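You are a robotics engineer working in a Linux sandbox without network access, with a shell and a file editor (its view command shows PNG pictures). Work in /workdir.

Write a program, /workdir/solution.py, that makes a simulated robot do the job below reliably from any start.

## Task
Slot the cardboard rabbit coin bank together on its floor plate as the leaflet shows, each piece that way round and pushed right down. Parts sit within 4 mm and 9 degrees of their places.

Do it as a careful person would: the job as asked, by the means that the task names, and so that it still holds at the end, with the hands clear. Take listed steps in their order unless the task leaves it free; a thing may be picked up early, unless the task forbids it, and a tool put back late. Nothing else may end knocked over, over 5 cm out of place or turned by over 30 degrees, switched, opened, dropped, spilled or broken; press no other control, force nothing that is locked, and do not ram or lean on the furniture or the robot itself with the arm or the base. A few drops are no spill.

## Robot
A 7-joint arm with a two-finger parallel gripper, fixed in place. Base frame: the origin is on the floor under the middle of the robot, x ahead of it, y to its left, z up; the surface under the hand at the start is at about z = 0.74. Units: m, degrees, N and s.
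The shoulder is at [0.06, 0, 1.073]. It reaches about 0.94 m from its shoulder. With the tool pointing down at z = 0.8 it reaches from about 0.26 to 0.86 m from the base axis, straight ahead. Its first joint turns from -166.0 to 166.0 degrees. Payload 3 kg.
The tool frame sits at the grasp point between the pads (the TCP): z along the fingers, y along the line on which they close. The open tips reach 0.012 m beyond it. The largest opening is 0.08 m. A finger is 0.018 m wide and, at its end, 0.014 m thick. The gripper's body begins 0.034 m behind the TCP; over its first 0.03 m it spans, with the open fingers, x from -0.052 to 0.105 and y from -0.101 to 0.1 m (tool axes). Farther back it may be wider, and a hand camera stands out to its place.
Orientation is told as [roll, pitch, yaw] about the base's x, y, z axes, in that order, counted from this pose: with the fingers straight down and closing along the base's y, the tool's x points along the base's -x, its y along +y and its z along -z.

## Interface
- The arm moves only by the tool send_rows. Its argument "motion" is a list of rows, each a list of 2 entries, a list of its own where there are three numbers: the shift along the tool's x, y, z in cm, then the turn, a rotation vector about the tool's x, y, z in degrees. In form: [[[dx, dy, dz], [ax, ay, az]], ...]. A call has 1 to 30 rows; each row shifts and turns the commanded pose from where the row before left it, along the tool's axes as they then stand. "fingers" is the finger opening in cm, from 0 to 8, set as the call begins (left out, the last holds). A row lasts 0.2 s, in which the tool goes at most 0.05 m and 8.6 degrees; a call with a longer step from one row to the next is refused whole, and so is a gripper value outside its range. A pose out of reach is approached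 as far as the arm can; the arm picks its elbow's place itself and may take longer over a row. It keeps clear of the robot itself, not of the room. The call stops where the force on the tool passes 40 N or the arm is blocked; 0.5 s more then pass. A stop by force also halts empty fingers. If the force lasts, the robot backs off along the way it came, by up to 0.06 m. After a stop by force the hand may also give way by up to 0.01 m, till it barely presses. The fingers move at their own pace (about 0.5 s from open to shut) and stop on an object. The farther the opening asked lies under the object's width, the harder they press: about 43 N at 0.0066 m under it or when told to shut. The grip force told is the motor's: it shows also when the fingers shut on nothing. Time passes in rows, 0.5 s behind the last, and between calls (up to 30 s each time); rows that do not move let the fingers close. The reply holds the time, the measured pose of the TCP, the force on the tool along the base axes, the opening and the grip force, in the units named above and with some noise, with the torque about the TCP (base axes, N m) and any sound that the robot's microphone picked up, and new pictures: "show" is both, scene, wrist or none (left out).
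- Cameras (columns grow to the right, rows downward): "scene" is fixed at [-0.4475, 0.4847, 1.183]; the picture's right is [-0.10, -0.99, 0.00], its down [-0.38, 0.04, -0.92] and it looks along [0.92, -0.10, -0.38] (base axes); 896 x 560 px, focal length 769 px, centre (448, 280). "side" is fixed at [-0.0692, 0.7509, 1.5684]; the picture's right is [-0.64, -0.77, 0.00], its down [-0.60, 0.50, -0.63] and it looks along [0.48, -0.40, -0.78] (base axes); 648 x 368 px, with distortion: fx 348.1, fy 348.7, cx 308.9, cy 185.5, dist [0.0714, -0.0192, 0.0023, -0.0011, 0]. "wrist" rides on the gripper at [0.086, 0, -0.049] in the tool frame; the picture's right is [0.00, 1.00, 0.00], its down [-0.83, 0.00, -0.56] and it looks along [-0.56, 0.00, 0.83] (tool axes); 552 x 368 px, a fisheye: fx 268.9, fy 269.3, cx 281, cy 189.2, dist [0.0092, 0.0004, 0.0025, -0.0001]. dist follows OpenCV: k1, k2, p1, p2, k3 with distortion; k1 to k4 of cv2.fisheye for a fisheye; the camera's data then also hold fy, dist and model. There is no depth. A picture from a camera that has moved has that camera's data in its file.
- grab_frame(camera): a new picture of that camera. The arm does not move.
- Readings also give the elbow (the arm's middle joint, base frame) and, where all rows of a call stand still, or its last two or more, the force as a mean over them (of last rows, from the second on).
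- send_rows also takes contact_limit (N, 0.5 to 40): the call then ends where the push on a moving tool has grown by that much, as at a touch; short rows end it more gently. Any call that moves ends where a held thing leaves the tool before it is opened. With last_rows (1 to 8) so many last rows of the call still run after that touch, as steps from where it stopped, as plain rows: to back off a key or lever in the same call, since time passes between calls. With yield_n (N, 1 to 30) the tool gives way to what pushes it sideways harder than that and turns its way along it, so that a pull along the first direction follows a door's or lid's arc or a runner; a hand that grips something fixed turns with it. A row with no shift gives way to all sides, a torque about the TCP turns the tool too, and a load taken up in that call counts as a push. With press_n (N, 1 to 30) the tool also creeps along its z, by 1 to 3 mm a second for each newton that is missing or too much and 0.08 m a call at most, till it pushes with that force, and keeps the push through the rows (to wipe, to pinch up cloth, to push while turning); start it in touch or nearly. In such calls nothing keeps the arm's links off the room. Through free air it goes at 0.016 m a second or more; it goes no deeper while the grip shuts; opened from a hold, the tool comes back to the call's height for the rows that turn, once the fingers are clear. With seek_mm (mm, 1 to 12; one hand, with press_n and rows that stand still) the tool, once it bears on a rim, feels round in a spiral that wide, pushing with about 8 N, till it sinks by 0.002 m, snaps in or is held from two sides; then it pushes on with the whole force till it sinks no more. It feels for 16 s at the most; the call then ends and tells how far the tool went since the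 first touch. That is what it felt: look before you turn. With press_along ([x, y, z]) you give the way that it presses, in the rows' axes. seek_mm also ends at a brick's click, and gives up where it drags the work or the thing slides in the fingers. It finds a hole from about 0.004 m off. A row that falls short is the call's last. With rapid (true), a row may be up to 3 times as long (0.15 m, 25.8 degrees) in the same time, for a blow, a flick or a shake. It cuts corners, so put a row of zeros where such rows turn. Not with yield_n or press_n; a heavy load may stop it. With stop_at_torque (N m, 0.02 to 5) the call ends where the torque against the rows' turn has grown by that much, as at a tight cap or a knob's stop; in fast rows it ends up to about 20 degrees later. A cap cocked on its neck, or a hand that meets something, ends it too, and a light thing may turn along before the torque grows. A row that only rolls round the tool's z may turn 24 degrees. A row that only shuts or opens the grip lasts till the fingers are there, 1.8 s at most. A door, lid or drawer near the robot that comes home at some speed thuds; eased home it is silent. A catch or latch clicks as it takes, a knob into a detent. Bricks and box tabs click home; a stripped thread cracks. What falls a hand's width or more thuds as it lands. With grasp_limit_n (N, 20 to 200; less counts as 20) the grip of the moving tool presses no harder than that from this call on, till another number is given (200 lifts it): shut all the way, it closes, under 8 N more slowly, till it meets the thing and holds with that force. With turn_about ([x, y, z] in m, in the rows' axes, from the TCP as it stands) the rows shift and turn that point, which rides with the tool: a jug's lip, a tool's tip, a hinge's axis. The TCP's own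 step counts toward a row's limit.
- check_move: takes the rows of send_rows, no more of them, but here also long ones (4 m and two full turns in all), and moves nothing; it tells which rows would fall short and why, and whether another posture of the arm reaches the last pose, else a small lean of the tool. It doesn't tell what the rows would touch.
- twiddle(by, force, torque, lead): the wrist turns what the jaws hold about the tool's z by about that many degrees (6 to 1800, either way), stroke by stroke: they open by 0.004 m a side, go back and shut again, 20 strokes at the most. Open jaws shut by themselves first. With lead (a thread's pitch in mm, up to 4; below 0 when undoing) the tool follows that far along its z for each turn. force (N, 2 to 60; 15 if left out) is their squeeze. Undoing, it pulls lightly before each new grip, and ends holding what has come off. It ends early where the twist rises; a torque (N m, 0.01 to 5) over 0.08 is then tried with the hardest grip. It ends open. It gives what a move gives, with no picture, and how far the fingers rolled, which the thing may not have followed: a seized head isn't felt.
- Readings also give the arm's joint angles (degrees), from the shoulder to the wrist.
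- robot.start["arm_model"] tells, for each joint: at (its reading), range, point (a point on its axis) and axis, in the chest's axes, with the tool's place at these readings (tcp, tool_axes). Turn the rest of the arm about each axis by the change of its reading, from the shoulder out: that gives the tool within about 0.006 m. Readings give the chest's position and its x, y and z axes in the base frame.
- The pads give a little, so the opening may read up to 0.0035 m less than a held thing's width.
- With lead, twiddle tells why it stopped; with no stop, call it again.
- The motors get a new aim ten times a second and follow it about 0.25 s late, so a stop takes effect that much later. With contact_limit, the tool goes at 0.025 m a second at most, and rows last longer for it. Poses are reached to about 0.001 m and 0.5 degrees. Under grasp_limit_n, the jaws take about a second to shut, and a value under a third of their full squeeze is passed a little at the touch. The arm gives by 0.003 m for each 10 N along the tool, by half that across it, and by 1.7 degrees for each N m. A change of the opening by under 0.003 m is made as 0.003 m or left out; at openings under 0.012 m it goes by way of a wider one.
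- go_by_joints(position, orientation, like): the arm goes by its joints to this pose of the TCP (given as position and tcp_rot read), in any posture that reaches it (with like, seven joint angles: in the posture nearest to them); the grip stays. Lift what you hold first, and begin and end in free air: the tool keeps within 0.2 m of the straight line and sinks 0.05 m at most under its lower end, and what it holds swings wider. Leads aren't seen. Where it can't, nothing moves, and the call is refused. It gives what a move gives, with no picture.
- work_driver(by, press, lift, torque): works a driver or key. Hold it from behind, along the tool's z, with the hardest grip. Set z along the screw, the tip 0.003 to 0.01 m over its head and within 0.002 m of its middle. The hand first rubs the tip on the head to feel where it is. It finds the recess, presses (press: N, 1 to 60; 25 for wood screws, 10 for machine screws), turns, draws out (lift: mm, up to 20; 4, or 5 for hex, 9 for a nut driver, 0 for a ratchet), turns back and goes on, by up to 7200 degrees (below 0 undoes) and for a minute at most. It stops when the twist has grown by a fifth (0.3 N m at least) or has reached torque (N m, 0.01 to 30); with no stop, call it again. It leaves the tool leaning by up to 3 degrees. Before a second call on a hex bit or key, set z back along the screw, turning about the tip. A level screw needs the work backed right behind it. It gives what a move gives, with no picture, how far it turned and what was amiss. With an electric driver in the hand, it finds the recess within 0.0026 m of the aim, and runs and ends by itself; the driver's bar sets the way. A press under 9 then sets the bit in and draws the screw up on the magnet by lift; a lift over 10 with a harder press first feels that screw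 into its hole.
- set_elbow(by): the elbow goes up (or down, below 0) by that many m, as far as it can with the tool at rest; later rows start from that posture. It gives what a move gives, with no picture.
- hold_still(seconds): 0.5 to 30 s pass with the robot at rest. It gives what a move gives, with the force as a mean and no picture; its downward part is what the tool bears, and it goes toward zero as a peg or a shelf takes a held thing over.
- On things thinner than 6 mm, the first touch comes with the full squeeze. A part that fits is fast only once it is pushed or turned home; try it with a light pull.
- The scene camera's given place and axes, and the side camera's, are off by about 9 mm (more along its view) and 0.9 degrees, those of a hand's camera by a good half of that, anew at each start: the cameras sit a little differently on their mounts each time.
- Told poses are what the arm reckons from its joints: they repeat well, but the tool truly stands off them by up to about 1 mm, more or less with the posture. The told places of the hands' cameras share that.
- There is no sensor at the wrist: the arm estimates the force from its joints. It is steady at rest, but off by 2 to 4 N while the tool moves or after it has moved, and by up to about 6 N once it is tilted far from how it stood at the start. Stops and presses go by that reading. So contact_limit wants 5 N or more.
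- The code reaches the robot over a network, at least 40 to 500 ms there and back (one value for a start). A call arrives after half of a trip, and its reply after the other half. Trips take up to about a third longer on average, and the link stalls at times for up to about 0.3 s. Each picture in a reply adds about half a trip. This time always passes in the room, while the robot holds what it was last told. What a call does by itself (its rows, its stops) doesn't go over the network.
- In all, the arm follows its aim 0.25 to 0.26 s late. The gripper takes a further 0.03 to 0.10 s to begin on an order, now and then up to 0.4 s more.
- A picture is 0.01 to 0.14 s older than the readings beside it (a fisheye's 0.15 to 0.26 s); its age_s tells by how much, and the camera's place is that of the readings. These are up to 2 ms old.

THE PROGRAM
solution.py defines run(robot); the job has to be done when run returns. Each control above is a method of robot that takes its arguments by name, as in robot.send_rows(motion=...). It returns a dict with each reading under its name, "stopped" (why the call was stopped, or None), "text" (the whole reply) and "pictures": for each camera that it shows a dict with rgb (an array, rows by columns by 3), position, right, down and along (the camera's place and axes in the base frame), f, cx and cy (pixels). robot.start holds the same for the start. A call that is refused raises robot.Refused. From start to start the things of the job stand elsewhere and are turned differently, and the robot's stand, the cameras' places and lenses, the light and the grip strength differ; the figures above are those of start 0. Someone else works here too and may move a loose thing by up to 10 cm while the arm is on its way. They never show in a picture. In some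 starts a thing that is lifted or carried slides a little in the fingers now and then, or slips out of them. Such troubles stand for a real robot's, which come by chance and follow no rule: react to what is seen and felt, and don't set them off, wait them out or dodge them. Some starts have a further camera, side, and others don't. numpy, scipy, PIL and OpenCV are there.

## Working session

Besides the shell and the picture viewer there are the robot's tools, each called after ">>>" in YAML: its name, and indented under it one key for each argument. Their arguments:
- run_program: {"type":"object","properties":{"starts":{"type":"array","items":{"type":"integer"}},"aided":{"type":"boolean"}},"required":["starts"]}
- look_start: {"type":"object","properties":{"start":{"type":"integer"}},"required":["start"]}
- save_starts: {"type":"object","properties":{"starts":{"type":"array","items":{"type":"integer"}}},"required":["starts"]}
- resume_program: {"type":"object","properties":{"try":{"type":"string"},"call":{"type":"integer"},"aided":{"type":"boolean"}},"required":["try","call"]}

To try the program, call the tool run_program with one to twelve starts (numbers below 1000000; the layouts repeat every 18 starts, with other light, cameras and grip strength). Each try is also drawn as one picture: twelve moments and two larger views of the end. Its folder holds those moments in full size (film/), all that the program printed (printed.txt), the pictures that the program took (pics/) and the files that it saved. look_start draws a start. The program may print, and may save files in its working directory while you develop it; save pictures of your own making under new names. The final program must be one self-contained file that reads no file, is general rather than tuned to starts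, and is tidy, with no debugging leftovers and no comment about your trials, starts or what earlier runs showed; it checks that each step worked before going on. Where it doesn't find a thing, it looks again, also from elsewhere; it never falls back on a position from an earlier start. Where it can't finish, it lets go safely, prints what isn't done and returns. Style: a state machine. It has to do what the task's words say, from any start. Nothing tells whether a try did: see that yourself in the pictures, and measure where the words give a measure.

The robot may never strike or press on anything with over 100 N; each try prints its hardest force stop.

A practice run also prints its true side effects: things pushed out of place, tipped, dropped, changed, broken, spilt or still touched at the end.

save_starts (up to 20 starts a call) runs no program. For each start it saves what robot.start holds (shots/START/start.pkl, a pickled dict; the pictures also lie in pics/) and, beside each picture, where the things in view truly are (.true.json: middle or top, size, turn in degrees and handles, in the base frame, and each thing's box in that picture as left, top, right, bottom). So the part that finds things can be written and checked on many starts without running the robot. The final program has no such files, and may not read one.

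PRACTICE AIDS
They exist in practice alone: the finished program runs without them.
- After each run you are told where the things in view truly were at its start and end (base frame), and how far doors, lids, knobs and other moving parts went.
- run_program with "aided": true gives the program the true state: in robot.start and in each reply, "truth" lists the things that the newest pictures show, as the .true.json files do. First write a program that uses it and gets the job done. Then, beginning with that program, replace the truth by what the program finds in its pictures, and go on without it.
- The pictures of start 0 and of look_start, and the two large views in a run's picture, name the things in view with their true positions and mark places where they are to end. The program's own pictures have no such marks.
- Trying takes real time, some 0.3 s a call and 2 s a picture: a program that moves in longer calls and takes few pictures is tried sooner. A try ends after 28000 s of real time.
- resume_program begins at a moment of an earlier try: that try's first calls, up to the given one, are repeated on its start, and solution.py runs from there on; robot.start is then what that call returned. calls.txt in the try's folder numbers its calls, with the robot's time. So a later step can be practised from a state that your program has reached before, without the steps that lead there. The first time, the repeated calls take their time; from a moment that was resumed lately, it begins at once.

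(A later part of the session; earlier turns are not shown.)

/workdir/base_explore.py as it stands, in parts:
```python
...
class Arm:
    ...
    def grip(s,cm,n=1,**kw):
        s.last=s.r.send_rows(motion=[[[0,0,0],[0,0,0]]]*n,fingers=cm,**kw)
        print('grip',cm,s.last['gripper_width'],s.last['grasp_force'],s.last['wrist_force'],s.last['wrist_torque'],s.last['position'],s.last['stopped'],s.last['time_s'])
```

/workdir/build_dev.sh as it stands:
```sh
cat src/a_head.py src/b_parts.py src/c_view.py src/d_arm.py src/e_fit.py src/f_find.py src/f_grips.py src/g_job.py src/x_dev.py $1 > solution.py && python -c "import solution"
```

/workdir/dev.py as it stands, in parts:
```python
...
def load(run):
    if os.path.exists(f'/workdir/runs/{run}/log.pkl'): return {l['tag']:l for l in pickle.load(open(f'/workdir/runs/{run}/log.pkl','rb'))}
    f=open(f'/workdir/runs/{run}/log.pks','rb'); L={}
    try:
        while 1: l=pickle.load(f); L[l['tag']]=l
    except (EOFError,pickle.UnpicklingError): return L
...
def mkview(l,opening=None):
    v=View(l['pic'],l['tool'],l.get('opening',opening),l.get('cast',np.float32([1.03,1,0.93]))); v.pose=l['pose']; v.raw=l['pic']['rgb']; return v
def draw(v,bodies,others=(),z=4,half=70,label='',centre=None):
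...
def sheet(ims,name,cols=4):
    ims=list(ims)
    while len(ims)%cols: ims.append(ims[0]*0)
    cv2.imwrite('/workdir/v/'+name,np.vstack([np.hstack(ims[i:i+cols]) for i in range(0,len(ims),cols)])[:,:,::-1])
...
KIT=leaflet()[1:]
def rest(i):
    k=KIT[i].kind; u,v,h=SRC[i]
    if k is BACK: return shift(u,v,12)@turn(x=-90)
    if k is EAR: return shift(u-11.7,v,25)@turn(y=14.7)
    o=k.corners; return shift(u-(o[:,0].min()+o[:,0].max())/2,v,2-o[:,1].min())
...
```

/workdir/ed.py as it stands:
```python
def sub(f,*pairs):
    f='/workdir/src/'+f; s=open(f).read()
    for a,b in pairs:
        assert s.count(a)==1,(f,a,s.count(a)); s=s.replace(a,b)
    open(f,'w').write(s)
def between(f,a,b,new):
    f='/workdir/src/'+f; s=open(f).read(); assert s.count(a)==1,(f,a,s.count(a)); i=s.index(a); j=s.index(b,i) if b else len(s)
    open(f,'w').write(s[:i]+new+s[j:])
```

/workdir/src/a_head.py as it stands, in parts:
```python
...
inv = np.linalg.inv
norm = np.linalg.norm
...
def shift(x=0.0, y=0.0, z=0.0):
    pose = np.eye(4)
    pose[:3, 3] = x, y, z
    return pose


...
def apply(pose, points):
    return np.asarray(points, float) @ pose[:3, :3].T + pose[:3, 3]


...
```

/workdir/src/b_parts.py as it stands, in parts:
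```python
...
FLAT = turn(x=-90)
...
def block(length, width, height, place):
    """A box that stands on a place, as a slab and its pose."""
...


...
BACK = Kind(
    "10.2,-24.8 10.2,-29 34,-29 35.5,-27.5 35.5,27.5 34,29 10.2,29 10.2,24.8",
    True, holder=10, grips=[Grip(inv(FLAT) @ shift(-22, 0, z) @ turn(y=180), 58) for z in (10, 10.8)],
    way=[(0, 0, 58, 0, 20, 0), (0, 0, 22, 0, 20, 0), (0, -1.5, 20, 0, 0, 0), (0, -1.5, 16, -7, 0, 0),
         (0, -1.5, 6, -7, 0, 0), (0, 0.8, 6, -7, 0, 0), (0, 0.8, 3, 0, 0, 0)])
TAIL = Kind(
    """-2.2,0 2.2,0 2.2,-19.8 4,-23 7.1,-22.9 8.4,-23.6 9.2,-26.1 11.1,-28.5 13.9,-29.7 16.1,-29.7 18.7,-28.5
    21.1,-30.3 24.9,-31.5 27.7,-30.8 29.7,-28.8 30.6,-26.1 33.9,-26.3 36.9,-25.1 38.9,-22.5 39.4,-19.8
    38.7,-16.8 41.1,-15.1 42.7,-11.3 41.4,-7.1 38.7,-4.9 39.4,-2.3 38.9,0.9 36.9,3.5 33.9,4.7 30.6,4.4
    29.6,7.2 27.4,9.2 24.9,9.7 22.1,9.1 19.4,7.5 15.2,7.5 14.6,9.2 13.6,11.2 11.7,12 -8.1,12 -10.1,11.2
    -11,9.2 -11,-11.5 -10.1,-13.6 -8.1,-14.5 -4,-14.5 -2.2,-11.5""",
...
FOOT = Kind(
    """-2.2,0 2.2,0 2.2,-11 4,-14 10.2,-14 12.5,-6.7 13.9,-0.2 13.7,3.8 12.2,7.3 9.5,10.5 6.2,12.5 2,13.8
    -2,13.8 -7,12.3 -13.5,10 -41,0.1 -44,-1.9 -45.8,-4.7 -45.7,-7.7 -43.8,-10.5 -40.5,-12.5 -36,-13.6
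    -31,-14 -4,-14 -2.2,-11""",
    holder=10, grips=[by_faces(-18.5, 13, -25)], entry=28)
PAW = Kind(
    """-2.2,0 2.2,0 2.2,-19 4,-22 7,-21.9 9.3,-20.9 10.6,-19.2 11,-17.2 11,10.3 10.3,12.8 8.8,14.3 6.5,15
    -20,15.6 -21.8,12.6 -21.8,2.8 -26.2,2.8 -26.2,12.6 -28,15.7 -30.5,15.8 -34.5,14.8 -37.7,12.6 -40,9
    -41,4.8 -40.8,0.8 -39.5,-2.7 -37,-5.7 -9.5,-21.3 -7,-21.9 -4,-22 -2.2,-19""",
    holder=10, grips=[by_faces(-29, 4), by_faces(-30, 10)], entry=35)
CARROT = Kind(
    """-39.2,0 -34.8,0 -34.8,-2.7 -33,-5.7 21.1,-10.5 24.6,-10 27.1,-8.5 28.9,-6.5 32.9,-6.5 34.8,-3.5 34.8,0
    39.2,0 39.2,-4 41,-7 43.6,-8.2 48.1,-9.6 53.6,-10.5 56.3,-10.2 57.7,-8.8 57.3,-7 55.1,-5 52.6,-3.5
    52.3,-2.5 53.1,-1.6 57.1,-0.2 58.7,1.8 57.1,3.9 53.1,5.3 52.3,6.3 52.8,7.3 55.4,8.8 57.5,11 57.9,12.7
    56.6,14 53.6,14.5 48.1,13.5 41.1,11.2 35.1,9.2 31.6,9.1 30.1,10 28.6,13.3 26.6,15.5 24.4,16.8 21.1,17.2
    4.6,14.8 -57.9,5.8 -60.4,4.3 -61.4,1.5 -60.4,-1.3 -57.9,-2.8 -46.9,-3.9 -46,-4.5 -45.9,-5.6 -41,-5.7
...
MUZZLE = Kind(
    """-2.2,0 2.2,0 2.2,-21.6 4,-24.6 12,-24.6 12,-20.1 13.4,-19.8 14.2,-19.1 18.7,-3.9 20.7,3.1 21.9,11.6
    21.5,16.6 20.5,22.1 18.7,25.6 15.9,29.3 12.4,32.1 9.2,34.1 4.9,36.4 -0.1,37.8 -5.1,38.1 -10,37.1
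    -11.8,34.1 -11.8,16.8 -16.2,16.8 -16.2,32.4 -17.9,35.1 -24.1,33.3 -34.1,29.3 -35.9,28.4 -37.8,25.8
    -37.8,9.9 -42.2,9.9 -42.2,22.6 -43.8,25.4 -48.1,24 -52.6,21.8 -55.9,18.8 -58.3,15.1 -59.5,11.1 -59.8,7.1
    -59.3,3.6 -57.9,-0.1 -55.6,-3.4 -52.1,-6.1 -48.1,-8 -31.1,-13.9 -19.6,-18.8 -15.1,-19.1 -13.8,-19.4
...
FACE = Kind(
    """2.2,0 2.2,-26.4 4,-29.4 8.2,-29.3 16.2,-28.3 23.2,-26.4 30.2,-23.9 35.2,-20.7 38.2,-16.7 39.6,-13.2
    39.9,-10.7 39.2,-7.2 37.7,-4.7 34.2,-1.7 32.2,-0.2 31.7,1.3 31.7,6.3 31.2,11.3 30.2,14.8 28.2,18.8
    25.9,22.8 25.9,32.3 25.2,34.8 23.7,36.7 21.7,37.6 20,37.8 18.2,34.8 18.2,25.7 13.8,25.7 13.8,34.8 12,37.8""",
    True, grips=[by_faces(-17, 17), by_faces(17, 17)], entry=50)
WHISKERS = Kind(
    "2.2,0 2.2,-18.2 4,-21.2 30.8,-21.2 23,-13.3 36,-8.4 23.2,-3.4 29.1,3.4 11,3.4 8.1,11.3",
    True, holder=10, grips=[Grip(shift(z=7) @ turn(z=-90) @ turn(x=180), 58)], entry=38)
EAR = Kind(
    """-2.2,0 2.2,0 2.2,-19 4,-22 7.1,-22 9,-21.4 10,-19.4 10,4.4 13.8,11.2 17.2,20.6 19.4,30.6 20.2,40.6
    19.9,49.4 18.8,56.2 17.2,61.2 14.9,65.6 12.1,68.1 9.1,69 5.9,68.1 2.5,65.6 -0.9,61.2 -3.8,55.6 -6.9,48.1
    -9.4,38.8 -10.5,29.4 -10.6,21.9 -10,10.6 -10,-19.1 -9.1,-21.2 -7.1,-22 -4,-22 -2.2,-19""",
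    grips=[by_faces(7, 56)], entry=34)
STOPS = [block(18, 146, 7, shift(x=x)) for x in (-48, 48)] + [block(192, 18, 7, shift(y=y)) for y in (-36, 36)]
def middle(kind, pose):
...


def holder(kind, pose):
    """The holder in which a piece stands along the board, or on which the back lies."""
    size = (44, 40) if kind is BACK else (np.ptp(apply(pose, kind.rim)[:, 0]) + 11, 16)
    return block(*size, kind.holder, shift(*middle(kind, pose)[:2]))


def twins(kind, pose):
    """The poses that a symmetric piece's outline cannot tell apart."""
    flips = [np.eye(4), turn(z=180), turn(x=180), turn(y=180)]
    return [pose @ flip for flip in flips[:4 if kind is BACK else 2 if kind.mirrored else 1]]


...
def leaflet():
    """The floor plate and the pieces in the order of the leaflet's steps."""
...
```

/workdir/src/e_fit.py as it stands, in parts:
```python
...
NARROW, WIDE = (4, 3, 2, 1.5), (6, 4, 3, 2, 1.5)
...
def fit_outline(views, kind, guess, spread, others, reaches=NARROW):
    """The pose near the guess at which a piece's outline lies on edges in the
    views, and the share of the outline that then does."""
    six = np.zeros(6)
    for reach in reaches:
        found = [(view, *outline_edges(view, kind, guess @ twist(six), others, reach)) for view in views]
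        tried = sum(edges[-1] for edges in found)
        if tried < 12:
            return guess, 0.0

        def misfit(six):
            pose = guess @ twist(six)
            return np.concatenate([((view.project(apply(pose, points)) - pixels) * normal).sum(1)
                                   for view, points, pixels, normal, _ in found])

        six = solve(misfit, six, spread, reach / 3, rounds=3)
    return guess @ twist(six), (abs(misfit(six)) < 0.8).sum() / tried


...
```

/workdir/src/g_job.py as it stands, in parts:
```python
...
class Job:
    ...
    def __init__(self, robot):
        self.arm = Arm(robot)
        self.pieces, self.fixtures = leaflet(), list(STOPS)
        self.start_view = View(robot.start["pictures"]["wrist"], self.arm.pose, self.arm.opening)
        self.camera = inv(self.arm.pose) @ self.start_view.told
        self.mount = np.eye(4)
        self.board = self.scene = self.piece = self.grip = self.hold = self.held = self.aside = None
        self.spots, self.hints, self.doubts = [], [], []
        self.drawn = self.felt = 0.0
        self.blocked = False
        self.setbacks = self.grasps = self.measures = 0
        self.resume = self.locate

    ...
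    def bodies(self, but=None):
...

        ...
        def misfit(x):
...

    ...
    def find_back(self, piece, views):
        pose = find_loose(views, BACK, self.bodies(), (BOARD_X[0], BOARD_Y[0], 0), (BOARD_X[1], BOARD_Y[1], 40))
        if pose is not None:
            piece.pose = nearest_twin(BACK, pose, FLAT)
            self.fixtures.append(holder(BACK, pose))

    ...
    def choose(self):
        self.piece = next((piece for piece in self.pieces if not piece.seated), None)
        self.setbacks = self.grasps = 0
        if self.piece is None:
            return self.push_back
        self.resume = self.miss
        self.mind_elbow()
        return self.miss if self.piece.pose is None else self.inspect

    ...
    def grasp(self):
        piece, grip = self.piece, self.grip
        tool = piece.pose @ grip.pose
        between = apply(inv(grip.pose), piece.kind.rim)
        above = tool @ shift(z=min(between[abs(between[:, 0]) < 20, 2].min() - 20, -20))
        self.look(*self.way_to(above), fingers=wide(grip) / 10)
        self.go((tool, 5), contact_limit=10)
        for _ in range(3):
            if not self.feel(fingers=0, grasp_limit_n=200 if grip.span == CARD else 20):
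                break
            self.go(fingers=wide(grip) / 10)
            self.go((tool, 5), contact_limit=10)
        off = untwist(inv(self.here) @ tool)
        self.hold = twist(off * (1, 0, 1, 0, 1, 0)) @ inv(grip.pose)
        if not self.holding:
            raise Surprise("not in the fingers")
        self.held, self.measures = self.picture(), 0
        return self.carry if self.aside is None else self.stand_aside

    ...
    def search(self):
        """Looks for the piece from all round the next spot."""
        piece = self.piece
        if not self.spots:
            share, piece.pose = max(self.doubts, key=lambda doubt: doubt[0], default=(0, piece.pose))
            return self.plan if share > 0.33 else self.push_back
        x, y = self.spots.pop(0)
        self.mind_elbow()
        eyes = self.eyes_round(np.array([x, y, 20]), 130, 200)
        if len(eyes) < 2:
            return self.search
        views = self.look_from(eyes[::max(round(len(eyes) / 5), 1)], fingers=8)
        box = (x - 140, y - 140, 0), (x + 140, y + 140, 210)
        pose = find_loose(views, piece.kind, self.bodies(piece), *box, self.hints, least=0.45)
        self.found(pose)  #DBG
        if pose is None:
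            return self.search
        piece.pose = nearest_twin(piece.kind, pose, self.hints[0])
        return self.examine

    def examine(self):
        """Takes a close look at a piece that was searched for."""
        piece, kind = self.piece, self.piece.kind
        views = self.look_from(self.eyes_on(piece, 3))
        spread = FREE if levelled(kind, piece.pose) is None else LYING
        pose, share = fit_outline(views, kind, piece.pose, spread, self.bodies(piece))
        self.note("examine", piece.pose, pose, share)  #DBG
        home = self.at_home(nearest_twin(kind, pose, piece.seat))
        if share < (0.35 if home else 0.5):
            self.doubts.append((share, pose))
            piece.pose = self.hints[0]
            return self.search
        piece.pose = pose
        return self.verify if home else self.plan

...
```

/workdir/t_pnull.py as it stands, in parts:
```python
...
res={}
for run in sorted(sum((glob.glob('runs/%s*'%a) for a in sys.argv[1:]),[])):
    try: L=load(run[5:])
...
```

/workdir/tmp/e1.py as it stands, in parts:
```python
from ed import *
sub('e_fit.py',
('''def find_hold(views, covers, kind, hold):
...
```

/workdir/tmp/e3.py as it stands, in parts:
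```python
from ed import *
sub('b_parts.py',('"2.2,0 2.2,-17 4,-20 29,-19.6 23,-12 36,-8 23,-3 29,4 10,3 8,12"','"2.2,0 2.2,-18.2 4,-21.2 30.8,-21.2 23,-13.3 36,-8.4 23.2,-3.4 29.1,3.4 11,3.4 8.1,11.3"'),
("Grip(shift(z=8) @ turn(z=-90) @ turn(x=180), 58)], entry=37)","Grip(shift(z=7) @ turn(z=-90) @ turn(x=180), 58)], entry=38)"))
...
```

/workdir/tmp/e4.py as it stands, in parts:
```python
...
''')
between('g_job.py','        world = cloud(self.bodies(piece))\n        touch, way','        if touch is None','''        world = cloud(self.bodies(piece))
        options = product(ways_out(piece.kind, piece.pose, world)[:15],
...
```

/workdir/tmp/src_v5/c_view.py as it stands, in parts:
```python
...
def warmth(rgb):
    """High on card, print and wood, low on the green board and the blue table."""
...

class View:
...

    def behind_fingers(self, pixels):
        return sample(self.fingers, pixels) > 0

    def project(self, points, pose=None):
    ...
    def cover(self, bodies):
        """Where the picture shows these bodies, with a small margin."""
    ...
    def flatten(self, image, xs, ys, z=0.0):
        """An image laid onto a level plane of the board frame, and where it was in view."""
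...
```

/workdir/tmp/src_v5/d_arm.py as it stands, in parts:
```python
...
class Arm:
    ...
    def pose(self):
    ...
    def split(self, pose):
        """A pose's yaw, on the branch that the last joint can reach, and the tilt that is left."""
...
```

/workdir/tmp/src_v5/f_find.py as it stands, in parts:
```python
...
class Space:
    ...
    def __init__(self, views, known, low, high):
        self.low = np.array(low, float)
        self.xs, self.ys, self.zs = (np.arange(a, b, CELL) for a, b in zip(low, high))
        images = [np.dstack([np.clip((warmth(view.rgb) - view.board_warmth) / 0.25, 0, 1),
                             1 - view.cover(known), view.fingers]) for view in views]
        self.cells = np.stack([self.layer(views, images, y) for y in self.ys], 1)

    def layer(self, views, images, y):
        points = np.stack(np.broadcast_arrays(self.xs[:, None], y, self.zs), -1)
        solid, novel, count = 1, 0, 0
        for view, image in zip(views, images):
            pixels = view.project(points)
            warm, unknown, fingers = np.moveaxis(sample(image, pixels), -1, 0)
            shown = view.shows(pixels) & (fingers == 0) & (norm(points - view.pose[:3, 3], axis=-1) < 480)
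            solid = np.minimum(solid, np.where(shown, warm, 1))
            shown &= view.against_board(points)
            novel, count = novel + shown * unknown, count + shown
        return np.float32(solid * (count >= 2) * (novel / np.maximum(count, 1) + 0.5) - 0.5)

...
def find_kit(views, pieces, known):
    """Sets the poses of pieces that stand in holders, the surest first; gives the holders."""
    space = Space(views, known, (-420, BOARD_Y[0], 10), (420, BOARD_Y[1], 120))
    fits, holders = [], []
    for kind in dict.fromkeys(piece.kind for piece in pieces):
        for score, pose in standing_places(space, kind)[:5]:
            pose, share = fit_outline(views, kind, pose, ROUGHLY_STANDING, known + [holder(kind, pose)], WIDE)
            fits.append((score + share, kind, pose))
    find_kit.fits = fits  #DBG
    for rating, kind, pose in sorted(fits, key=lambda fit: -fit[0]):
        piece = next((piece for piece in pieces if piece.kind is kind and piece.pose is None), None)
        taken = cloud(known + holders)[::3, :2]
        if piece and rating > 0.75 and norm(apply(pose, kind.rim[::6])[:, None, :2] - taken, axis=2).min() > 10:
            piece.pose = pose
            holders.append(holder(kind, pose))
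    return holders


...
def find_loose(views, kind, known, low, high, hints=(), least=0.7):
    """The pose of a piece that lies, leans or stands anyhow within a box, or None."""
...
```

```bash
cd /workdir; cat > lg2.sh <<'E'
grep -v "^   pic" runs/$1/log.txt | sed -n "/== carry $2/,\$p" | grep "!!\|found\|examine \[\|grip span\|lower\|down \[\|STOP\|verify \[\|== push\|drag \[\|touch \[\|measured\|grasp_limit\|== choose" | grep -v "force on the tool changed by" | sed '/== choose/q' | awk '/found/{n++; if(n>1)next} !/found/{n=0} /lower/{printf " L%.0f",$NF; l=1; next} /grasp_limit/{sub(/.* w /,"w "); sub(/ j .*/,""); printf " %s",$0; l=1; next} /examine \[/{printf " ex %s",$NF; l=1; next} /down \[/{printf " down"; l=1; next} /!!/{printf " %s",substr($0,1,22); l=1; next} /grip span/{printf "%s",$0; l=1; next} {if(l)print ""; printf "%s",$0; l=1}' | sed 's/ j \[[^]]*\]//; s/; the commanded.*//; s/\([0-9]\)\.[0-9]\?\([] ]\)/\1\2/g; s/  */ /g; s/grip span/G/; s/share //; s/found//' | cut -c1-210 | head -${3:-40}; echo
E
sh lg2.sh 030_start403 "near paw" 12; sh lg2.sh 030_start402 "far foot" 14;  sh lg2.sh 030_start410 "near foot" 10; sh lg2.sh 030_start410 "whiskers" 4; sh lg2.sh 030_start401 whiskers 4; sh lg2.sh 030_start400 face 4; sh lg2.sh 030_start411 whiskers 8; sh lg2.sh 030_start404 whiskers 8;  sh lg2.sh 030_start402 "far paw" 8
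```

```text
 call 20 {'show': 'wrist'} t 488 F [0.3, -1.6, -0] w 0 31 STOP . !! .
  1.83 0.92 [ 10 -99 2] n [ 0 -1 100] ex 0.79 G 37 tool [ 10 -99 13 0 0 -68] aside [ 12 -139 2 90 -0 -0 ] w 0.0367 19 down
  1.83 0.93 [ -2 -135 2] n [ 1 -0 100] ex 0.78 G 23 tool [ -22 -144 16 10 -49 21] aside [ 51 -176 11 23 87 -23] w 0 23 !! not in the fingers
  1.85 0.94 [ 15 -142 2] n [ 1 -0 100] ex 0.82 G 57 tool [ 16 -139 13 0 0 -84] aside [ 12 -139 2 90 -0 -0 ] w 0.0569 19 down
  1.85 0.94 [ -2 -135 2] n [ 1 -0 100] ex 0.78 G 23 tool [ -23 -144 16 10 -48 22] aside [ 51 -176 11 23 87 -23] w 0 25 !! not in the fingers
  1.88 0.96 [ 20 -152 2] n [ 0 -1 100] ex 0.87 G 52 tool [ 18 -149 13 0 0 -149] aside [ -10 -131 2 29 110 110] w 0.0515 18 down
  1.84 0.92 [ 0 -134 2] n [ -1 0 100] ex 0.92 G 23 tool [ 23 -142 16 73 -3 158] aside [ 51 -176 11 23 87 -23] w 0 6 !! not in the fingers
  1.86 0.95 [ -10 -128 2] n [ -0 1 100] ex 0.84 G 23 tool [ 10 -143 16 64 -15 139] aside [ 51 -176 11 23 87 -23] w 0 27 !! not in the fingers
  1.87 0.95 [ -11 -129 2] n [ -0 1 100] ex 0.78 G 46 tool [ -14 -122 13 -0 -0 -95] aside [ -5 -127 2 52 90 90] w 0.0454 18 down
  1.87 0.95 [ -0 -137 2] n [ -0 1 100] ex 0.82 G 48 tool [ 1 -150 13 0 -0 -99] aside [ -5 -127 2 52 90 90] w 0.0468 19 down
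  1.87 0.95 [ -1 -136 2] n [ -0 1 100] ex 0.83

 call 20 {'show': 'wrist'} t 358 F [0.7, 1.8, 0] w 0 23 STOP . !! .
  1.70 0.89 [-160 -141 10] n [ 5 -62 -78] ex 0.78 G 60 tool [-160 -131 17 -8 -13 -89] aside [ 10 -129 2 -87 -23 23] w 0 0 !! not in the fingers
  1.45 0.76 [-180 -188 8] n [ -3 35 -94] ex 0.74 G 20 tool [-171 -179 24 -40 -15 -112] aside [ 4 -140 14 19 73 -25] w 0 0 !! not in the fingers
  1.03 0.33 [-180 -186 13] n [-61 45 65] ex 0.2
  1.31 0.89 [-185 -195 2] n [ 0 1 -100] ex 0.77 G 26 tool [-184 -197 13 0 -0 73] aside [ 10 -129 2 -87 -23 23] w 0.0245 17 down
  1.90 0.95 [ -0 -138 2] n [ -0 -0 -100] ex 0.85 G 17 tool [ -18 -154 15 18 -47 40] aside [ 4 -140 13 19 73 -25] w 0 12 !! not in the fingers
  1.89 0.94 [ 10 -131 2] n [ -0 -0 -100] ex 0.84 G 20 tool [ -1 -141 15 17 -47 37] aside [ 4 -140 14 19 73 -25] w 0 0 !! not in the fingers
  1.90 0.94 [ 36 -121 2] n [ -1 -0 -100] ex 0.88 G 56 tool [ 36 -126 13 -0 -0 -93] aside [ 10 -129 2 -87 -23 23] w 0 20 !! not in the fingers
  1.87 0.92 [ -45 -124 2] n [ -0 -0 -100] ex 0.88 G 30 tool [ -30 -123 13 -0 -0 -153] aside [ 10 -129 2 -87 -23 23] w 0.0293 17 down
  1.90 0.95 [ -0 -138 2] n [ -0 -0 -100] ex 0.86 G 17 tool [ -18 -154 15 18 -47 40] aside [ 4 -140 13 19 73 -25] w 0 17 !! not in the fingers
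  1.90 0.94 [ 9 -130 2] n [ -0 -0 -100] ex 0.81 G 13 tool [ -15 -149 16 12 -48 28] aside [ 47 -173 13 -76 44 99] w 0 0 !! not in the fingers
  1.91 0.96 [ 16 -130 2] n [ -0 -0 -100] ex 0.88
== choose far foot

 call 20 {'show': 'wrist'} t 457 F [-1.9, 0.2, -0] w 0 26 STOP . !! .
  1.67 0.90 [-258 -177 10] n [ -3 -62 78] ex 0.63 G 60 tool [-258 -179 19 13 -8 81] aside [ -13 -162 7 -0 127 127] w 0.0594 20 down
  1.91 0.95 [ 3 -162 2] n [ -1 0 100] ex 0.87 G 20 tool [ 15 -167 16 71 -7 153] aside [ -4 -180 14 93 25 -122] w 0.0002 0 !! not in the fingers
  1.89 0.93 [ -26 -157 2] n [ -1 0 100] ex 0.86 G 17 tool [ -5 -164 16 70 -8 152] aside [ -4 -180 13 93 25 -122] w 0 0 !! not in the fingers
  1.91 0.95 [ -46 -159 2] n [ -1 0 100] ex 0.91 G 20 tool [ -33 -161 16 73 -2 159] aside [ -4 -180 14 93 25 -122] w 0 0 !! not in the fingers
  0.83 0.34 [-42 149 20] n [ 27 94 -19] ex 0.21
  0.26 0.25 [ 44 -12 115] n [ -3 -41 -91] ex 0.26
  1.03 0.28 [110 143 32] n [ 97 17 -19] ex 0.27
  -0.05 0.34 [-442 -86 5] n [-89 -1 46] ex 0.28
== choose near foot

 call 25 {'show': 'wrist'} t 1479 F [-0.7, 0.5, 1] w 0 20 STOP . !! .
  0.07 0.57 [-75 1 121] n [100 4 6] ex 0.17
  -0.24 0.26 [-78 2 117] n [100 1 4] ex 0.24
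  0.05 0.29 [-81 0 112] n [97 2 22] ex 0.16

 call 25 {'show': 'wrist'} t 826 F [0.0, -1.3, 0] w 0 31 STOP . !! .
  0.30 0.27 [138 -66 15] n [100 8 2]
== choose whiskers

 call 24 {'show': 'wrist'} t 811 F [-2.7, 1.2, 0] w 0 17 STOP . !! .
  0.75 0.32 [-94 -4 32] n [ 71 -20 -67] ex 0.28
  0.71 0.35 [-94 -6 31] n [ 69 -10 -72] ex 0.26
  0.47 0.28 [-97 -18 28] n [ 63 13 -77] ex 0.17

 call 26 {'show': 'wrist'} t 1596 F [2.0, 1.5, 0] w 0 0 STOP . !! .
  0.95 0.67 [165 -51 20] n [-49 -87 -7] ex 0.77
 drag [-63 -63 0 0 0 0 ] 25.0
 touch [-0 -1 -9 0 -0 -0] 0.0
  -0.03 0.47 [-78 1 147] n [100 -8 1] ex 0.57 !! no finger gets at i
  0.27 0.27 [-59 -1 45] n [-89 -10 -44]
== choose whiskers

 call 25 {'show': 'wrist'} t 1020 F [-0.7, -0.6, 1] w 0.0002 0 STOP . !! .
  0.43 0.93 [-78 -2 140 ] n [100 -1 2] ex 0.39
  0.60 0.59 [290 -84 12] n [ -0 100 -8] ex 0.42
  -0.17 0.33 [-75 0 120 ] n [100 4 5] ex 0.48 G 4 tool [-217 78 30 -6 -1 -1] aside [ 0 -138 21 -0 -0 -90 ] w 0 18 !! not in the fingers
  0.47 0.43 [-140 191 9] n [ 0 -88 -47] ex 0.33
  0.33 0.63 [-258 -79 22] n [ 1 90 -43] ex 0.4
  0.73 0.68 [290 -79 16] n [ -0 -100 -0] ex 0.68 G 58 tool [290 -79 29 -0 -0 -89] aside None w 0.0568 18.6
 measured [-1 -0 -1] 0.95 at [-81 -2 184] L-2

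 call 19 {'show': 'wrist'} t 1020 F [1.7, -0.1, -1] w 0 23 STOP . !! .
  0.80 0.28 [-138 168 33] n [-32 91 26] ex 0.31
  0.30 0.26 [-27 -7 97 ] n [-95 -30 -13] ex 0.32
  -0.17 0.33 [-52 36 68] n [ 6 100 -1] ex 0.17
  0.15 0.65 [-51 33 69] n [ -2 100 2] ex 0.48
  -0.21 0.29 [-53 36 56] n [ -1 100 0] G 4 tool [292 -83 26 62 0 168] aside [ -12 -168 15 0 177 0 ] w 0.0038 30 down
  0.85 0.34 [ 13 -136 13] n [-42 48 77] ex 0.26
  0.80 0.28 [ 13 -128 17] n [ 59 -64 -49] ex 0.33
```

```bash
cd /workdir; cat > t_crop.py <<'E'
from dev import *
import sys
ims=[]
for a in sys.argv[1:]:
    run,tags,xyz=a.split(':'); L=load(run)
    for t in tags.split(','):
        v=mkview(L[t]); ims.append(draw(v,[],z=2,half=80,label=run[-3:]+' '+t,centre=v.project(np.array(eval(xyz),float))))
sheet(ims,'crop.png',5)
E
python - <<'E'
from dev import *
for r,i in (('030_start401',13),('030_start411',13),('030_start400',12),('030_start410',7),('030_start402',8)):
    L=load(r); ks=[k for k in L if k.startswith('%d search'%i)]; print(r,len(ks),[k for k in L if k.startswith('%d '%i) and 'search' not in k][:9])
E
python t_crop.py "030_start401:13 search0,13 search1,13 search2,13 search3,13 search4:150,-60,10" "030_start400:12 search0,12 search1,12 search2,12 search3,12 search4:-80,-10,10" "030_start411:13 search0,13 search2,13 search5,13 search7,13 search9:160,-55,10"
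```

```text
030_start401 59 ['13 inspect0', '13 grasp0', '13 grasp1', '13 recover0']
030_start411 77 ['13 inspect0', '13 grasp0', '13 grasp1', '13 recover0', '13 examine0', '13 examine1', '13 examine2', '13 drag0', '13 examine3']
030_start400 56 ['12 inspect0', '12 grasp0', '12 grasp1', '12 recover0', '12 examine0', '12 examine1', '12 examine2', '12 examine3', '12 examine4']
030_start410 78 ['7 inspect0', '7 grasp0', '7 grasp1', '7 recover0', '7 examine0', '7 examine1', '7 examine2', '7 grasp2', '7 grasp3']
030_start402 176 ['8 inspect0', '8 grasp0', '8 grasp1', '8 recover0', '8 examine0', '8 examine1', '8 examine2', '8 examine3', '8 examine4']
```

View /workdir/v/crop.png

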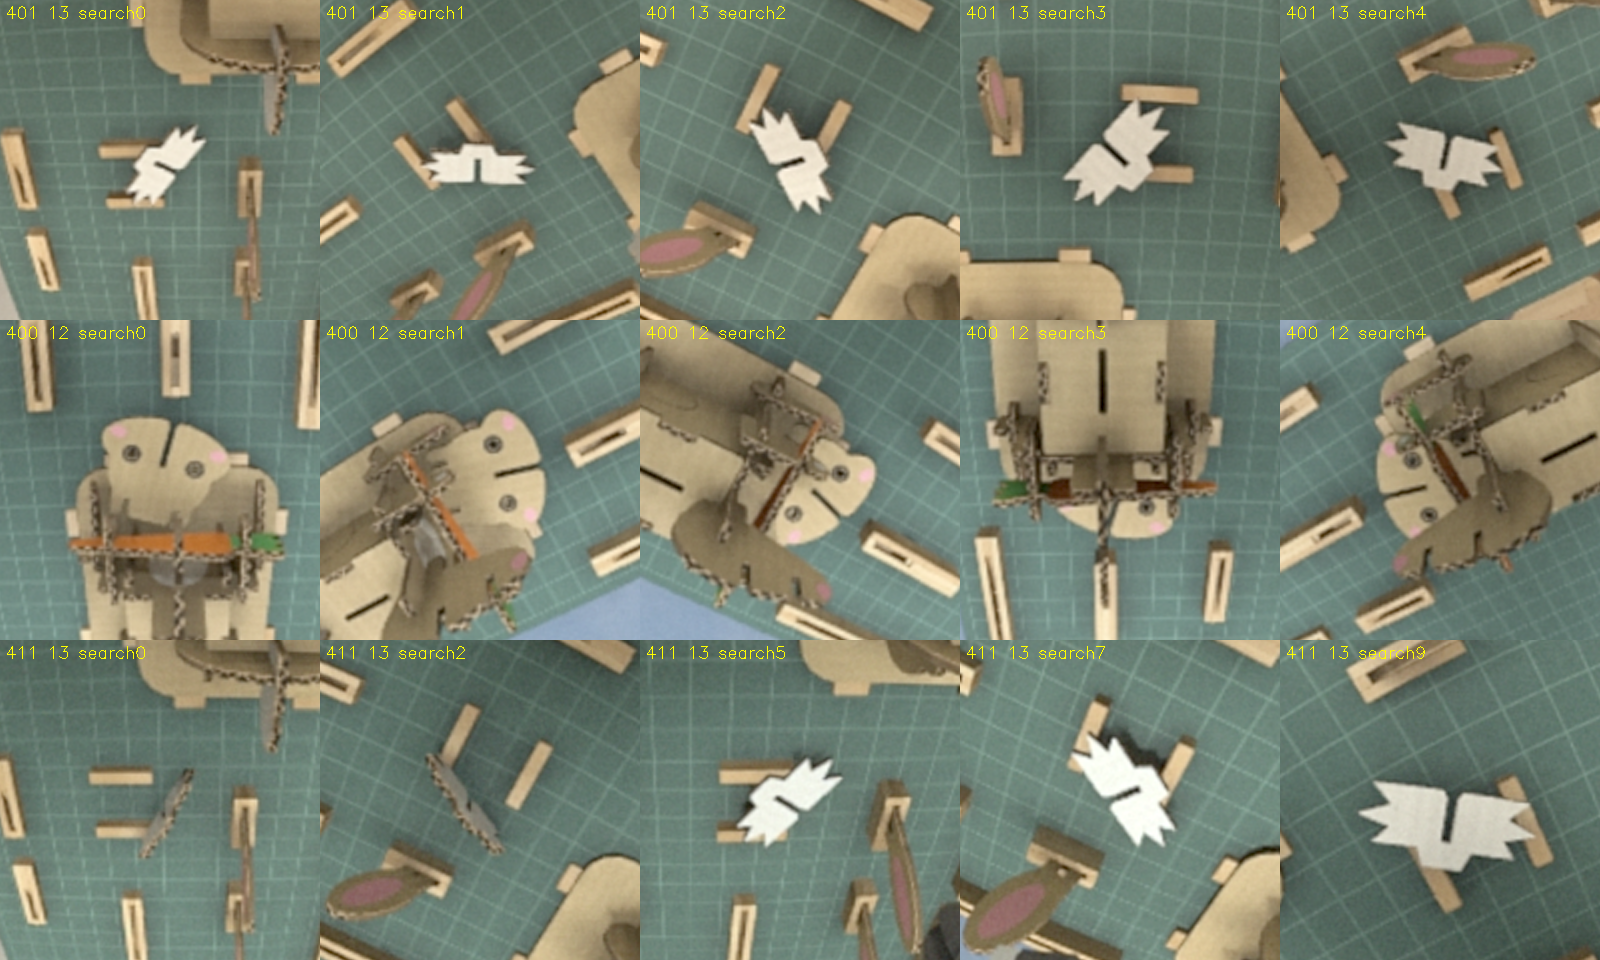

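```bash
cd /workdir; cat t_find2.py; cat t_find.py | head -30; python - <<'E'
from dev import *
L=load('030_start401'); l=L['13 search0']; print(l['truth'][:2], len(l['truth']))
E
python t_crop.py "030_start410:7 search0,7 examine0,7 grasp3,13 search0,13 search2:-258,-170,5" >/dev/null; python - <<'E'
from dev import *
L=load('030_start401'); ims=[]
vs=[mkview(L[t]) for t in ('5 inspect0','13 search0','13 search3')]
L=load('030_start401'); v=mkview(L['4 verify0'])
for v in [mkview(L[t]) for t in L if t.startswith('15 search') or t.startswith('13 search')][:0]: pass
L=load('030_start403')
acc=[]
for t,l in L.items():
    if t.startswith('9 search') or t.startswith('8 '):
        v=mkview(l)
        if norm(v.pose[:2,3]-(165,-80))<150: acc.append(v.flatten(v.raw.astype(np.float32),np.arange(125,205,.2),np.arange(-40,-120,-.2),10)[0])
print(len(acc)); sheet([np.mean(acc,0).astype(np.uint8)],'rail.png',1)
E
```

```text
from t_find import *
for run in sys.argv[1:]:
    L=load(run); vs=[mkview(l) for t,l in L.items() if t.startswith('-1 survey')][:8]
    K=leaflet(); known=STOPS+[(PLATE,K[0].pose)]
    t=time.time(); P=[p for p in K[1:] if p.kind is not BACK]; H=find_kit(vs,P,known); out=[]
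    for p in P:
        if p.pose is None: out.append(p.name+' NONE'); continue
        me=next(f[0] for f in find_kit.fits if f[2] is p.pose); c=middle(p.kind,p.pose)
        rival=max([f[0] for f in find_kit.fits if f[2] is not p.pose and abs(middle(f[1],f[2])-c)[0]<45 and abs(middle(f[1],f[2])-c)[1]<15],default=0)
        out.append('%s %.1f %.2f/%.2f'%(p.name.split()[-1][:4],apart(p.kind,truth(p),p.pose),me,rival))
    print(run,len(vs),round(time.time()-t),' | '.join(out))
from dev import *
import sys,time
def views(run):
    L=load(run); out=[]
    for t,l in L.items():
        if t.startswith('-1 survey'): break
        if t.startswith('-1 extra') and abs(l['pose'][0,3])<300: out.append(mkview(l))
    return out
def truth(p): return min((rest(i) for i,q in enumerate(KIT) if q.kind is p.kind),key=lambda R:apart(p.kind,R,p.pose))
if __name__=='__main__':
  for run in sys.argv[1:]:
    vs=views(run); K=leaflet(); known=STOPS+[(PLATE,K[0].pose)]
    t=time.time(); P=[p for p in K[1:] if p.kind is not BACK]; H=find_kit(vs,P,known); out=[]
    for p in P:
        if p.pose is None: out.append(p.name+' NONE'); continue
        me=next(f[0] for f in find_kit.fits if f[2] is p.pose); c=middle(p.kind,p.pose)
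        rival=max([f[0] for f in find_kit.fits if f[2] is not p.pose and abs(middle(f[1],f[2])-c)[0]<45 and abs(middle(f[1],f[2])-c)[1]<15],default=0)
        out.append('%s %.1f %.2f/%.2f'%(p.name.split()[-1][:4],apart(p.kind,truth(p),p.pose),me,rival))
    print(run,len(vs),round(time.time()-t),' | '.join(out))
[{'name': 'rabbit flank', 'centre': [0.476, 0.539, 0.788], 'size': [0.116, 0.004, 0.081], 'yaw': -45.0, 'tilt': 0, 'foot_top_z': [0.747, 0.828]}, {'name': 'rabbit flank', 'centre': [0.438, 0.501, 0.788], 'size': [0.116, 0.004, 0.081], 'yaw': -45.0, 'tilt': 0, 'foot_top_z': [0.747, 0.828]}] 16
22
```

View /workdir/v/rail.png

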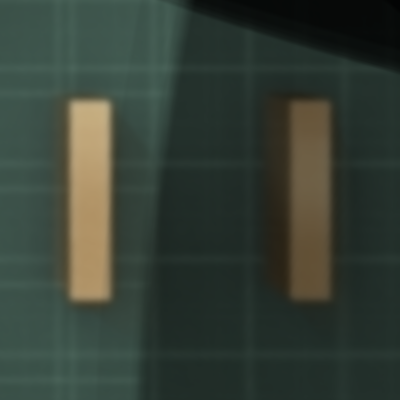

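```bash
cd /workdir; cat > t_eps.py <<'E'
from dev import *
import re,sys
NAME={'flank':'rabbit flank','chest':'rabbit chest','rump':'rabbit rump','back':'slotted rabbit back','tail':'rabbit tail','foot':'hind foot','paw':'front paw','carrot':'rabbit carrot','muzzle':'rabbit muzzle','face':'rabbit face','whiskers':'whisker piece','ear':'rabbit ear'}
os.makedirs('tmp/eps',exist_ok=True)
for run in sorted(sum((glob.glob('runs/%s*'%a) for a in sys.argv[1:]),[])):
    L=load(run[5:]); groups=[]; cur=None
    for l in open(run+'/log.txt'):
        if l.startswith('== '): cur=[] if l.startswith('== search') else None; groups+=[cur] if cur is not None else []
        elif l.startswith('   pic') and cur is not None: cur.append(l[7:].strip())
    seen=[]
    for g in groups:
        if len(g)<2 or not L[g[-1]].get('truth'): continue
        ls=[L[t] for t in g]; l=ls[-1]; i=int(g[0].split()[0]); k=KIT[i].kind; v=mkview(l); B=l['pose']@inv(v.told@l['E'])
        others=[middle(p.kind,P) for n,(p,P) in enumerate(zip(KIT,l['poses'][1:])) if n!=i and p.kind is k]
        T=[apply(B,1000*np.array(t['centre'])) for t in l['truth'] if t['name']==NAME[KIT[i].name.split()[-1]]]
        if not T: continue
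        T=max(T,key=lambda c:min([norm(c-o) for o in others],default=0))
        spot=np.median([x['pose'][:2,3]+x['pose'][:2,2]*(20-x['pose'][2,3])/x['pose'][2,2] for x in ls],0)
        if abs(T[:2]-spot).max()>115 or any(n==i and norm(T-c)<5 for n,c in seen): continue
        if T[2]<4 and abs(T[0])<80 and -175<T[1]<-110: continue
        seen.append((i,T))
        pickle.dump((i,ls,spot,T),open('tmp/eps/%s_%s.pkl'%(run[5:].replace('_start','_'),g[0].replace(' search','_')),'wb'))
E
python t_eps.py 027 029 030; ls tmp/eps | wc -l
cat > t_loose2.py <<'E'
from dev import *
import sys,time
from multiprocessing import Pool
def known(l,i):
    H=[holder(p.kind,rest(n)) for n,p in enumerate(KIT)]; H=sum(H,[]) if isinstance(H[0],list) else H
    return STOPS+H+[(p.kind,P) for n,(p,P) in enumerate(zip(leaflet(),l['poses'])) if P is not None and n-1!=i]
def one(f):
    i,ls,(x,y),T=pickle.load(open(f,'rb')); k=KIT[i].kind; t=time.time(); vs=[mkview(l) for l in ls]
    find_loose(vs,k,known(ls[-1],i),(x-140,y-140,0),(x+140,y+140,210),[rest(i)]+[shift(z=h)@KIT[i].seat for h in np.arange(0,k.entry+8,5)],0.45)
    F=[(r,norm(middle(k,P)-T)) for r,P in find_loose.fits]; tol=4+3*(k in(EAR,CARROT,MUZZLE,FOOT,PAW,TAIL,WHISKERS,FACE))
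    ok=bool(F) and F[0][1]<tol
    return ok,'%s %-14s %-8s %s %s'%('ok ' if ok else 'BAD',f[8:-4],KIT[i].name[-8:],T.round().astype(int),' '.join('%.2f/%.2f@%.0f'%(r,r.share,d) for r,d in F[:1 if ok else 3])),F[0][0] if F else 0,time.time()-t
if __name__=='__main__':
    fs=sorted(glob.glob('tmp/eps/*%s*.pkl'%(sys.argv[1] if sys.argv[1:] else '')))
    R=Pool(2).map(one,fs,1)
    print('\n'.join(r[1] for r in R if not r[0] or r[2]<0.9)); print(sum(r[0] for r in R),'of',len(R),'t',np.mean([r[3] for r in R]).round(1))
E
export OMP_NUM_THREADS=1; timeout 560 python t_loose2.py
```

```text
72Exception in thread Thread-3 (_handle_results):
Traceback (most recent call last):
TypeError: Rated.__new__() missing 1 required positional argument: 'share'
```

```bash
cd /workdir; pkill -f t_loose2; sed -i 's/,F\[0\]\[0\] if F else 0,/,float(F[0][0]) if F else 0,/' t_loose2.py; cat > tmp/e5.py <<'E'
from ed import *
between('b_parts.py','def holder(','def twins','''def holder(kind, pose):
    """The holder in which a piece stands along the board, or the two rails on which the back lies, as bodies."""
    place = shift(*middle(kind, pose)[:2])
    if kind is BACK:
        return [block(8, 40, kind.holder, place @ shift(x)) for x in (-22, 22)]
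    return [block(np.ptp(apply(pose, kind.rim)[:, 0]) + 11, 16, kind.holder, place)]


''')
sub('f_find.py',("known + [holder(kind, pose)], WIDE","known + holder(kind, pose), WIDE"),("holders.append(holder(kind, pose))","holders += holder(kind, pose)"),
('''        images = [np.dstack([np.clip((warmth(view.rgb) - view.board_warmth) / 0.25, 0, 1),
                             1 - view.cover(known), view.fingers]) for view in views]''','''        images = [np.dstack([view.filled(), 1 - view.cover(known), view.fingers]) for view in views]'''),
("warm, unknown, fingers = np","filled, unknown, fingers = np"),("np.where(shown, warm, 1)","np.where(shown, filled, 1)"))
sub('g_job.py',("self.fixtures.append(holder(BACK, pose))","self.fixtures += holder(BACK, pose)"),
('''            share, piece.pose = max(self.doubts, key=lambda doubt: doubt[0], default=(0, piece.pose))
            return self.plan if share > 0.33 else self.push_back
''','''            return self.push_back
'''),
('''        self.doubts = []
        self.hints = [last] +''','''        self.hints = [last, self.taken] +'''),
("self.spots, self.hints, self.doubts = [], [], []","self.spots, self.hints, self.taken = [], [], FLAT"),
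("            self.doubts.append((share, pose))\n",""),("(0.35 if home else 0.5)","(0.35 if home else 0.45)"),
("        tool = piece.pose @ grip.pose\n        between","        tool, self.taken = piece.pose @ grip.pose, piece.pose\n        between"))
sub('c_view.py',('''    def behind_fingers(''','''    def filled(self):
        """From 0 where the picture shows the board or the table to 1 where it shows something warm or white."""
        pallor = np.log((self.rgb[..., 0] + 6) / (self.rgb[..., 1:].max(2) + 6))
        board = np.median(pallor[self.green > 0]) if self.green.any() else -0.3
        return np.clip(np.maximum((warmth(self.rgb) - self.board_warmth) / 0.25, 1.9 - 3 * pallor / board), 0, 1)

    def behind_fingers('''))
sub('e_fit.py',("(abs(misfit(six)) < 0.8).sum() / tried\n","(abs(misfit(six)) < 0.8).sum() / max(tried, 40)\n"))
E
PYTHONPATH=. python tmp/e5.py; sed -i 's/def holders(): .*/def holders(): return sum([holder(p.kind,rest(i)) for i,p in enumerate(KIT)],[])/' dev.py
python - <<'E'
from dev import *
ims=[]
for r,t in (('030_start401','13 search0'),('030_start411','13 search0'),('030_start400','12 search1'),('030_start402','8 search1'),('030_start410','13 search1'),('030_start404','13 search0')):
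    v=mkview(load(r)[t]); ims.append(np.uint8(255*v.filled())[...,None].repeat(3,2))
sheet(ims,'filled.png',3)
E
export OMP_NUM_THREADS=1 OPENBLAS_NUM_THREADS=1; timeout 540 python t_loose2.py
```

```text
ok  027_400_6_0    far foot [-162 -160   19] 0.69/0.65@2
BAD 027_402_1_12   ar flank [  -1 -228   -3] 
BAD 027_403_6_0    far foot [-166 -160   20] 1.06/0.26@121 1.02/0.26@136 1.01/0.26@115
BAD 027_404_11_12  muzzle   [ -29 -188    2] 1.48/0.86@8 0.69/0.25@12 0.65/0.28@11
BAD 027_404_8_0    far paw  [-65  37  39] 0.13/0.29@24 0.07/0.26@27 -0.00/0.32@33
BAD 027_405_3_0    rump     [332  80  56] 1.39/0.79@5 0.91/0.33@124 0.83/0.30@124
ok  027_405_7_0    ear foot [-263 -160   19] 0.69/0.65@2
BAD 027_405_8_0    far paw  [-66  36  38] 0.88/0.28@185 0.79/0.25@181 0.57/0.27@183
ok  027_410_10_0   carrot   [-61   7  71] 0.71/0.61@2
BAD 027_410_10_5   carrot   [-128   17   13] 0.06/0.56@187
ok  027_410_7_0    ear foot [-264 -160   19] 0.73/0.68@2
BAD 029_316_6_0    far foot [-2 82  6] -0.06/0.44@291
BAD 029_400_6_0    far foot [-24  50  18] 0.41/0.45@29 0.30/0.36@30 -0.04/0.46@252
ok  029_402_10_39  carrot   [-290  -80   15] 0.65/0.63@4
ok  029_404_5_0    tail     [55  1 93] 0.75/0.59@1
BAD 030_400_12_0   face     [-85 -10  11] 0.78/0.34@24 0.66/0.27@30
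ok  030_401_2_0    chest    [185  79  57] 0.82/0.62@1
BAD 030_401_6_0    far foot [-114  -83   26] 1.25/0.57@7 1.18/0.56@6 1.11/0.57@6
BAD 030_402_6_12   far foot [-179 -196    1] 1.06/0.38@18 1.01/0.32@14 0.98/0.36@16
BAD 030_402_8_0    far paw  [  0 -19  90] 1.00/0.29@250 0.86/0.29@260 0.76/0.32@273
BAD 030_403_0_0    ar flank [-65  46  48] 0.82/0.37@127 0.78/0.32@125 0.78/0.32@123
ok  030_404_10_0   carrot   [-63  -1  65] 0.79/0.73@1
BAD 030_404_13_0   whiskers [290 -79  18] -0.22/0.28@395
BAD 030_404_4_0    back     [ 82 -21  10] 0.58/0.32@21 0.56/0.33@24 0.55/0.29@19
BAD 030_405_8_0    far paw  [ 116 -128   13] 1.69/0.81@7 1.23/0.51@6 1.21/0.55@6
BAD 030_405_8_5    far paw  [ -49 -140   13] 1.82/0.89@7 1.17/0.48@6 1.04/0.46@6
BAD 030_405_9_0    near paw [ 236 -175   11] 1.47/0.74@7 1.05/0.45@6 0.93/0.29@6
ok  030_410_0_0    ar flank [ 5 27 41] 0.81/0.75@0
ok  030_410_13_0   whiskers [290 -80  18] 0.34/0.41@7
BAD 030_410_7_21   ear foot [-101 -221   -1] -0.03/0.47@170
ok  030_411_1_0    ar flank [  7 -13  43] 0.62/0.61@2
52 of 72 t 10.7
```

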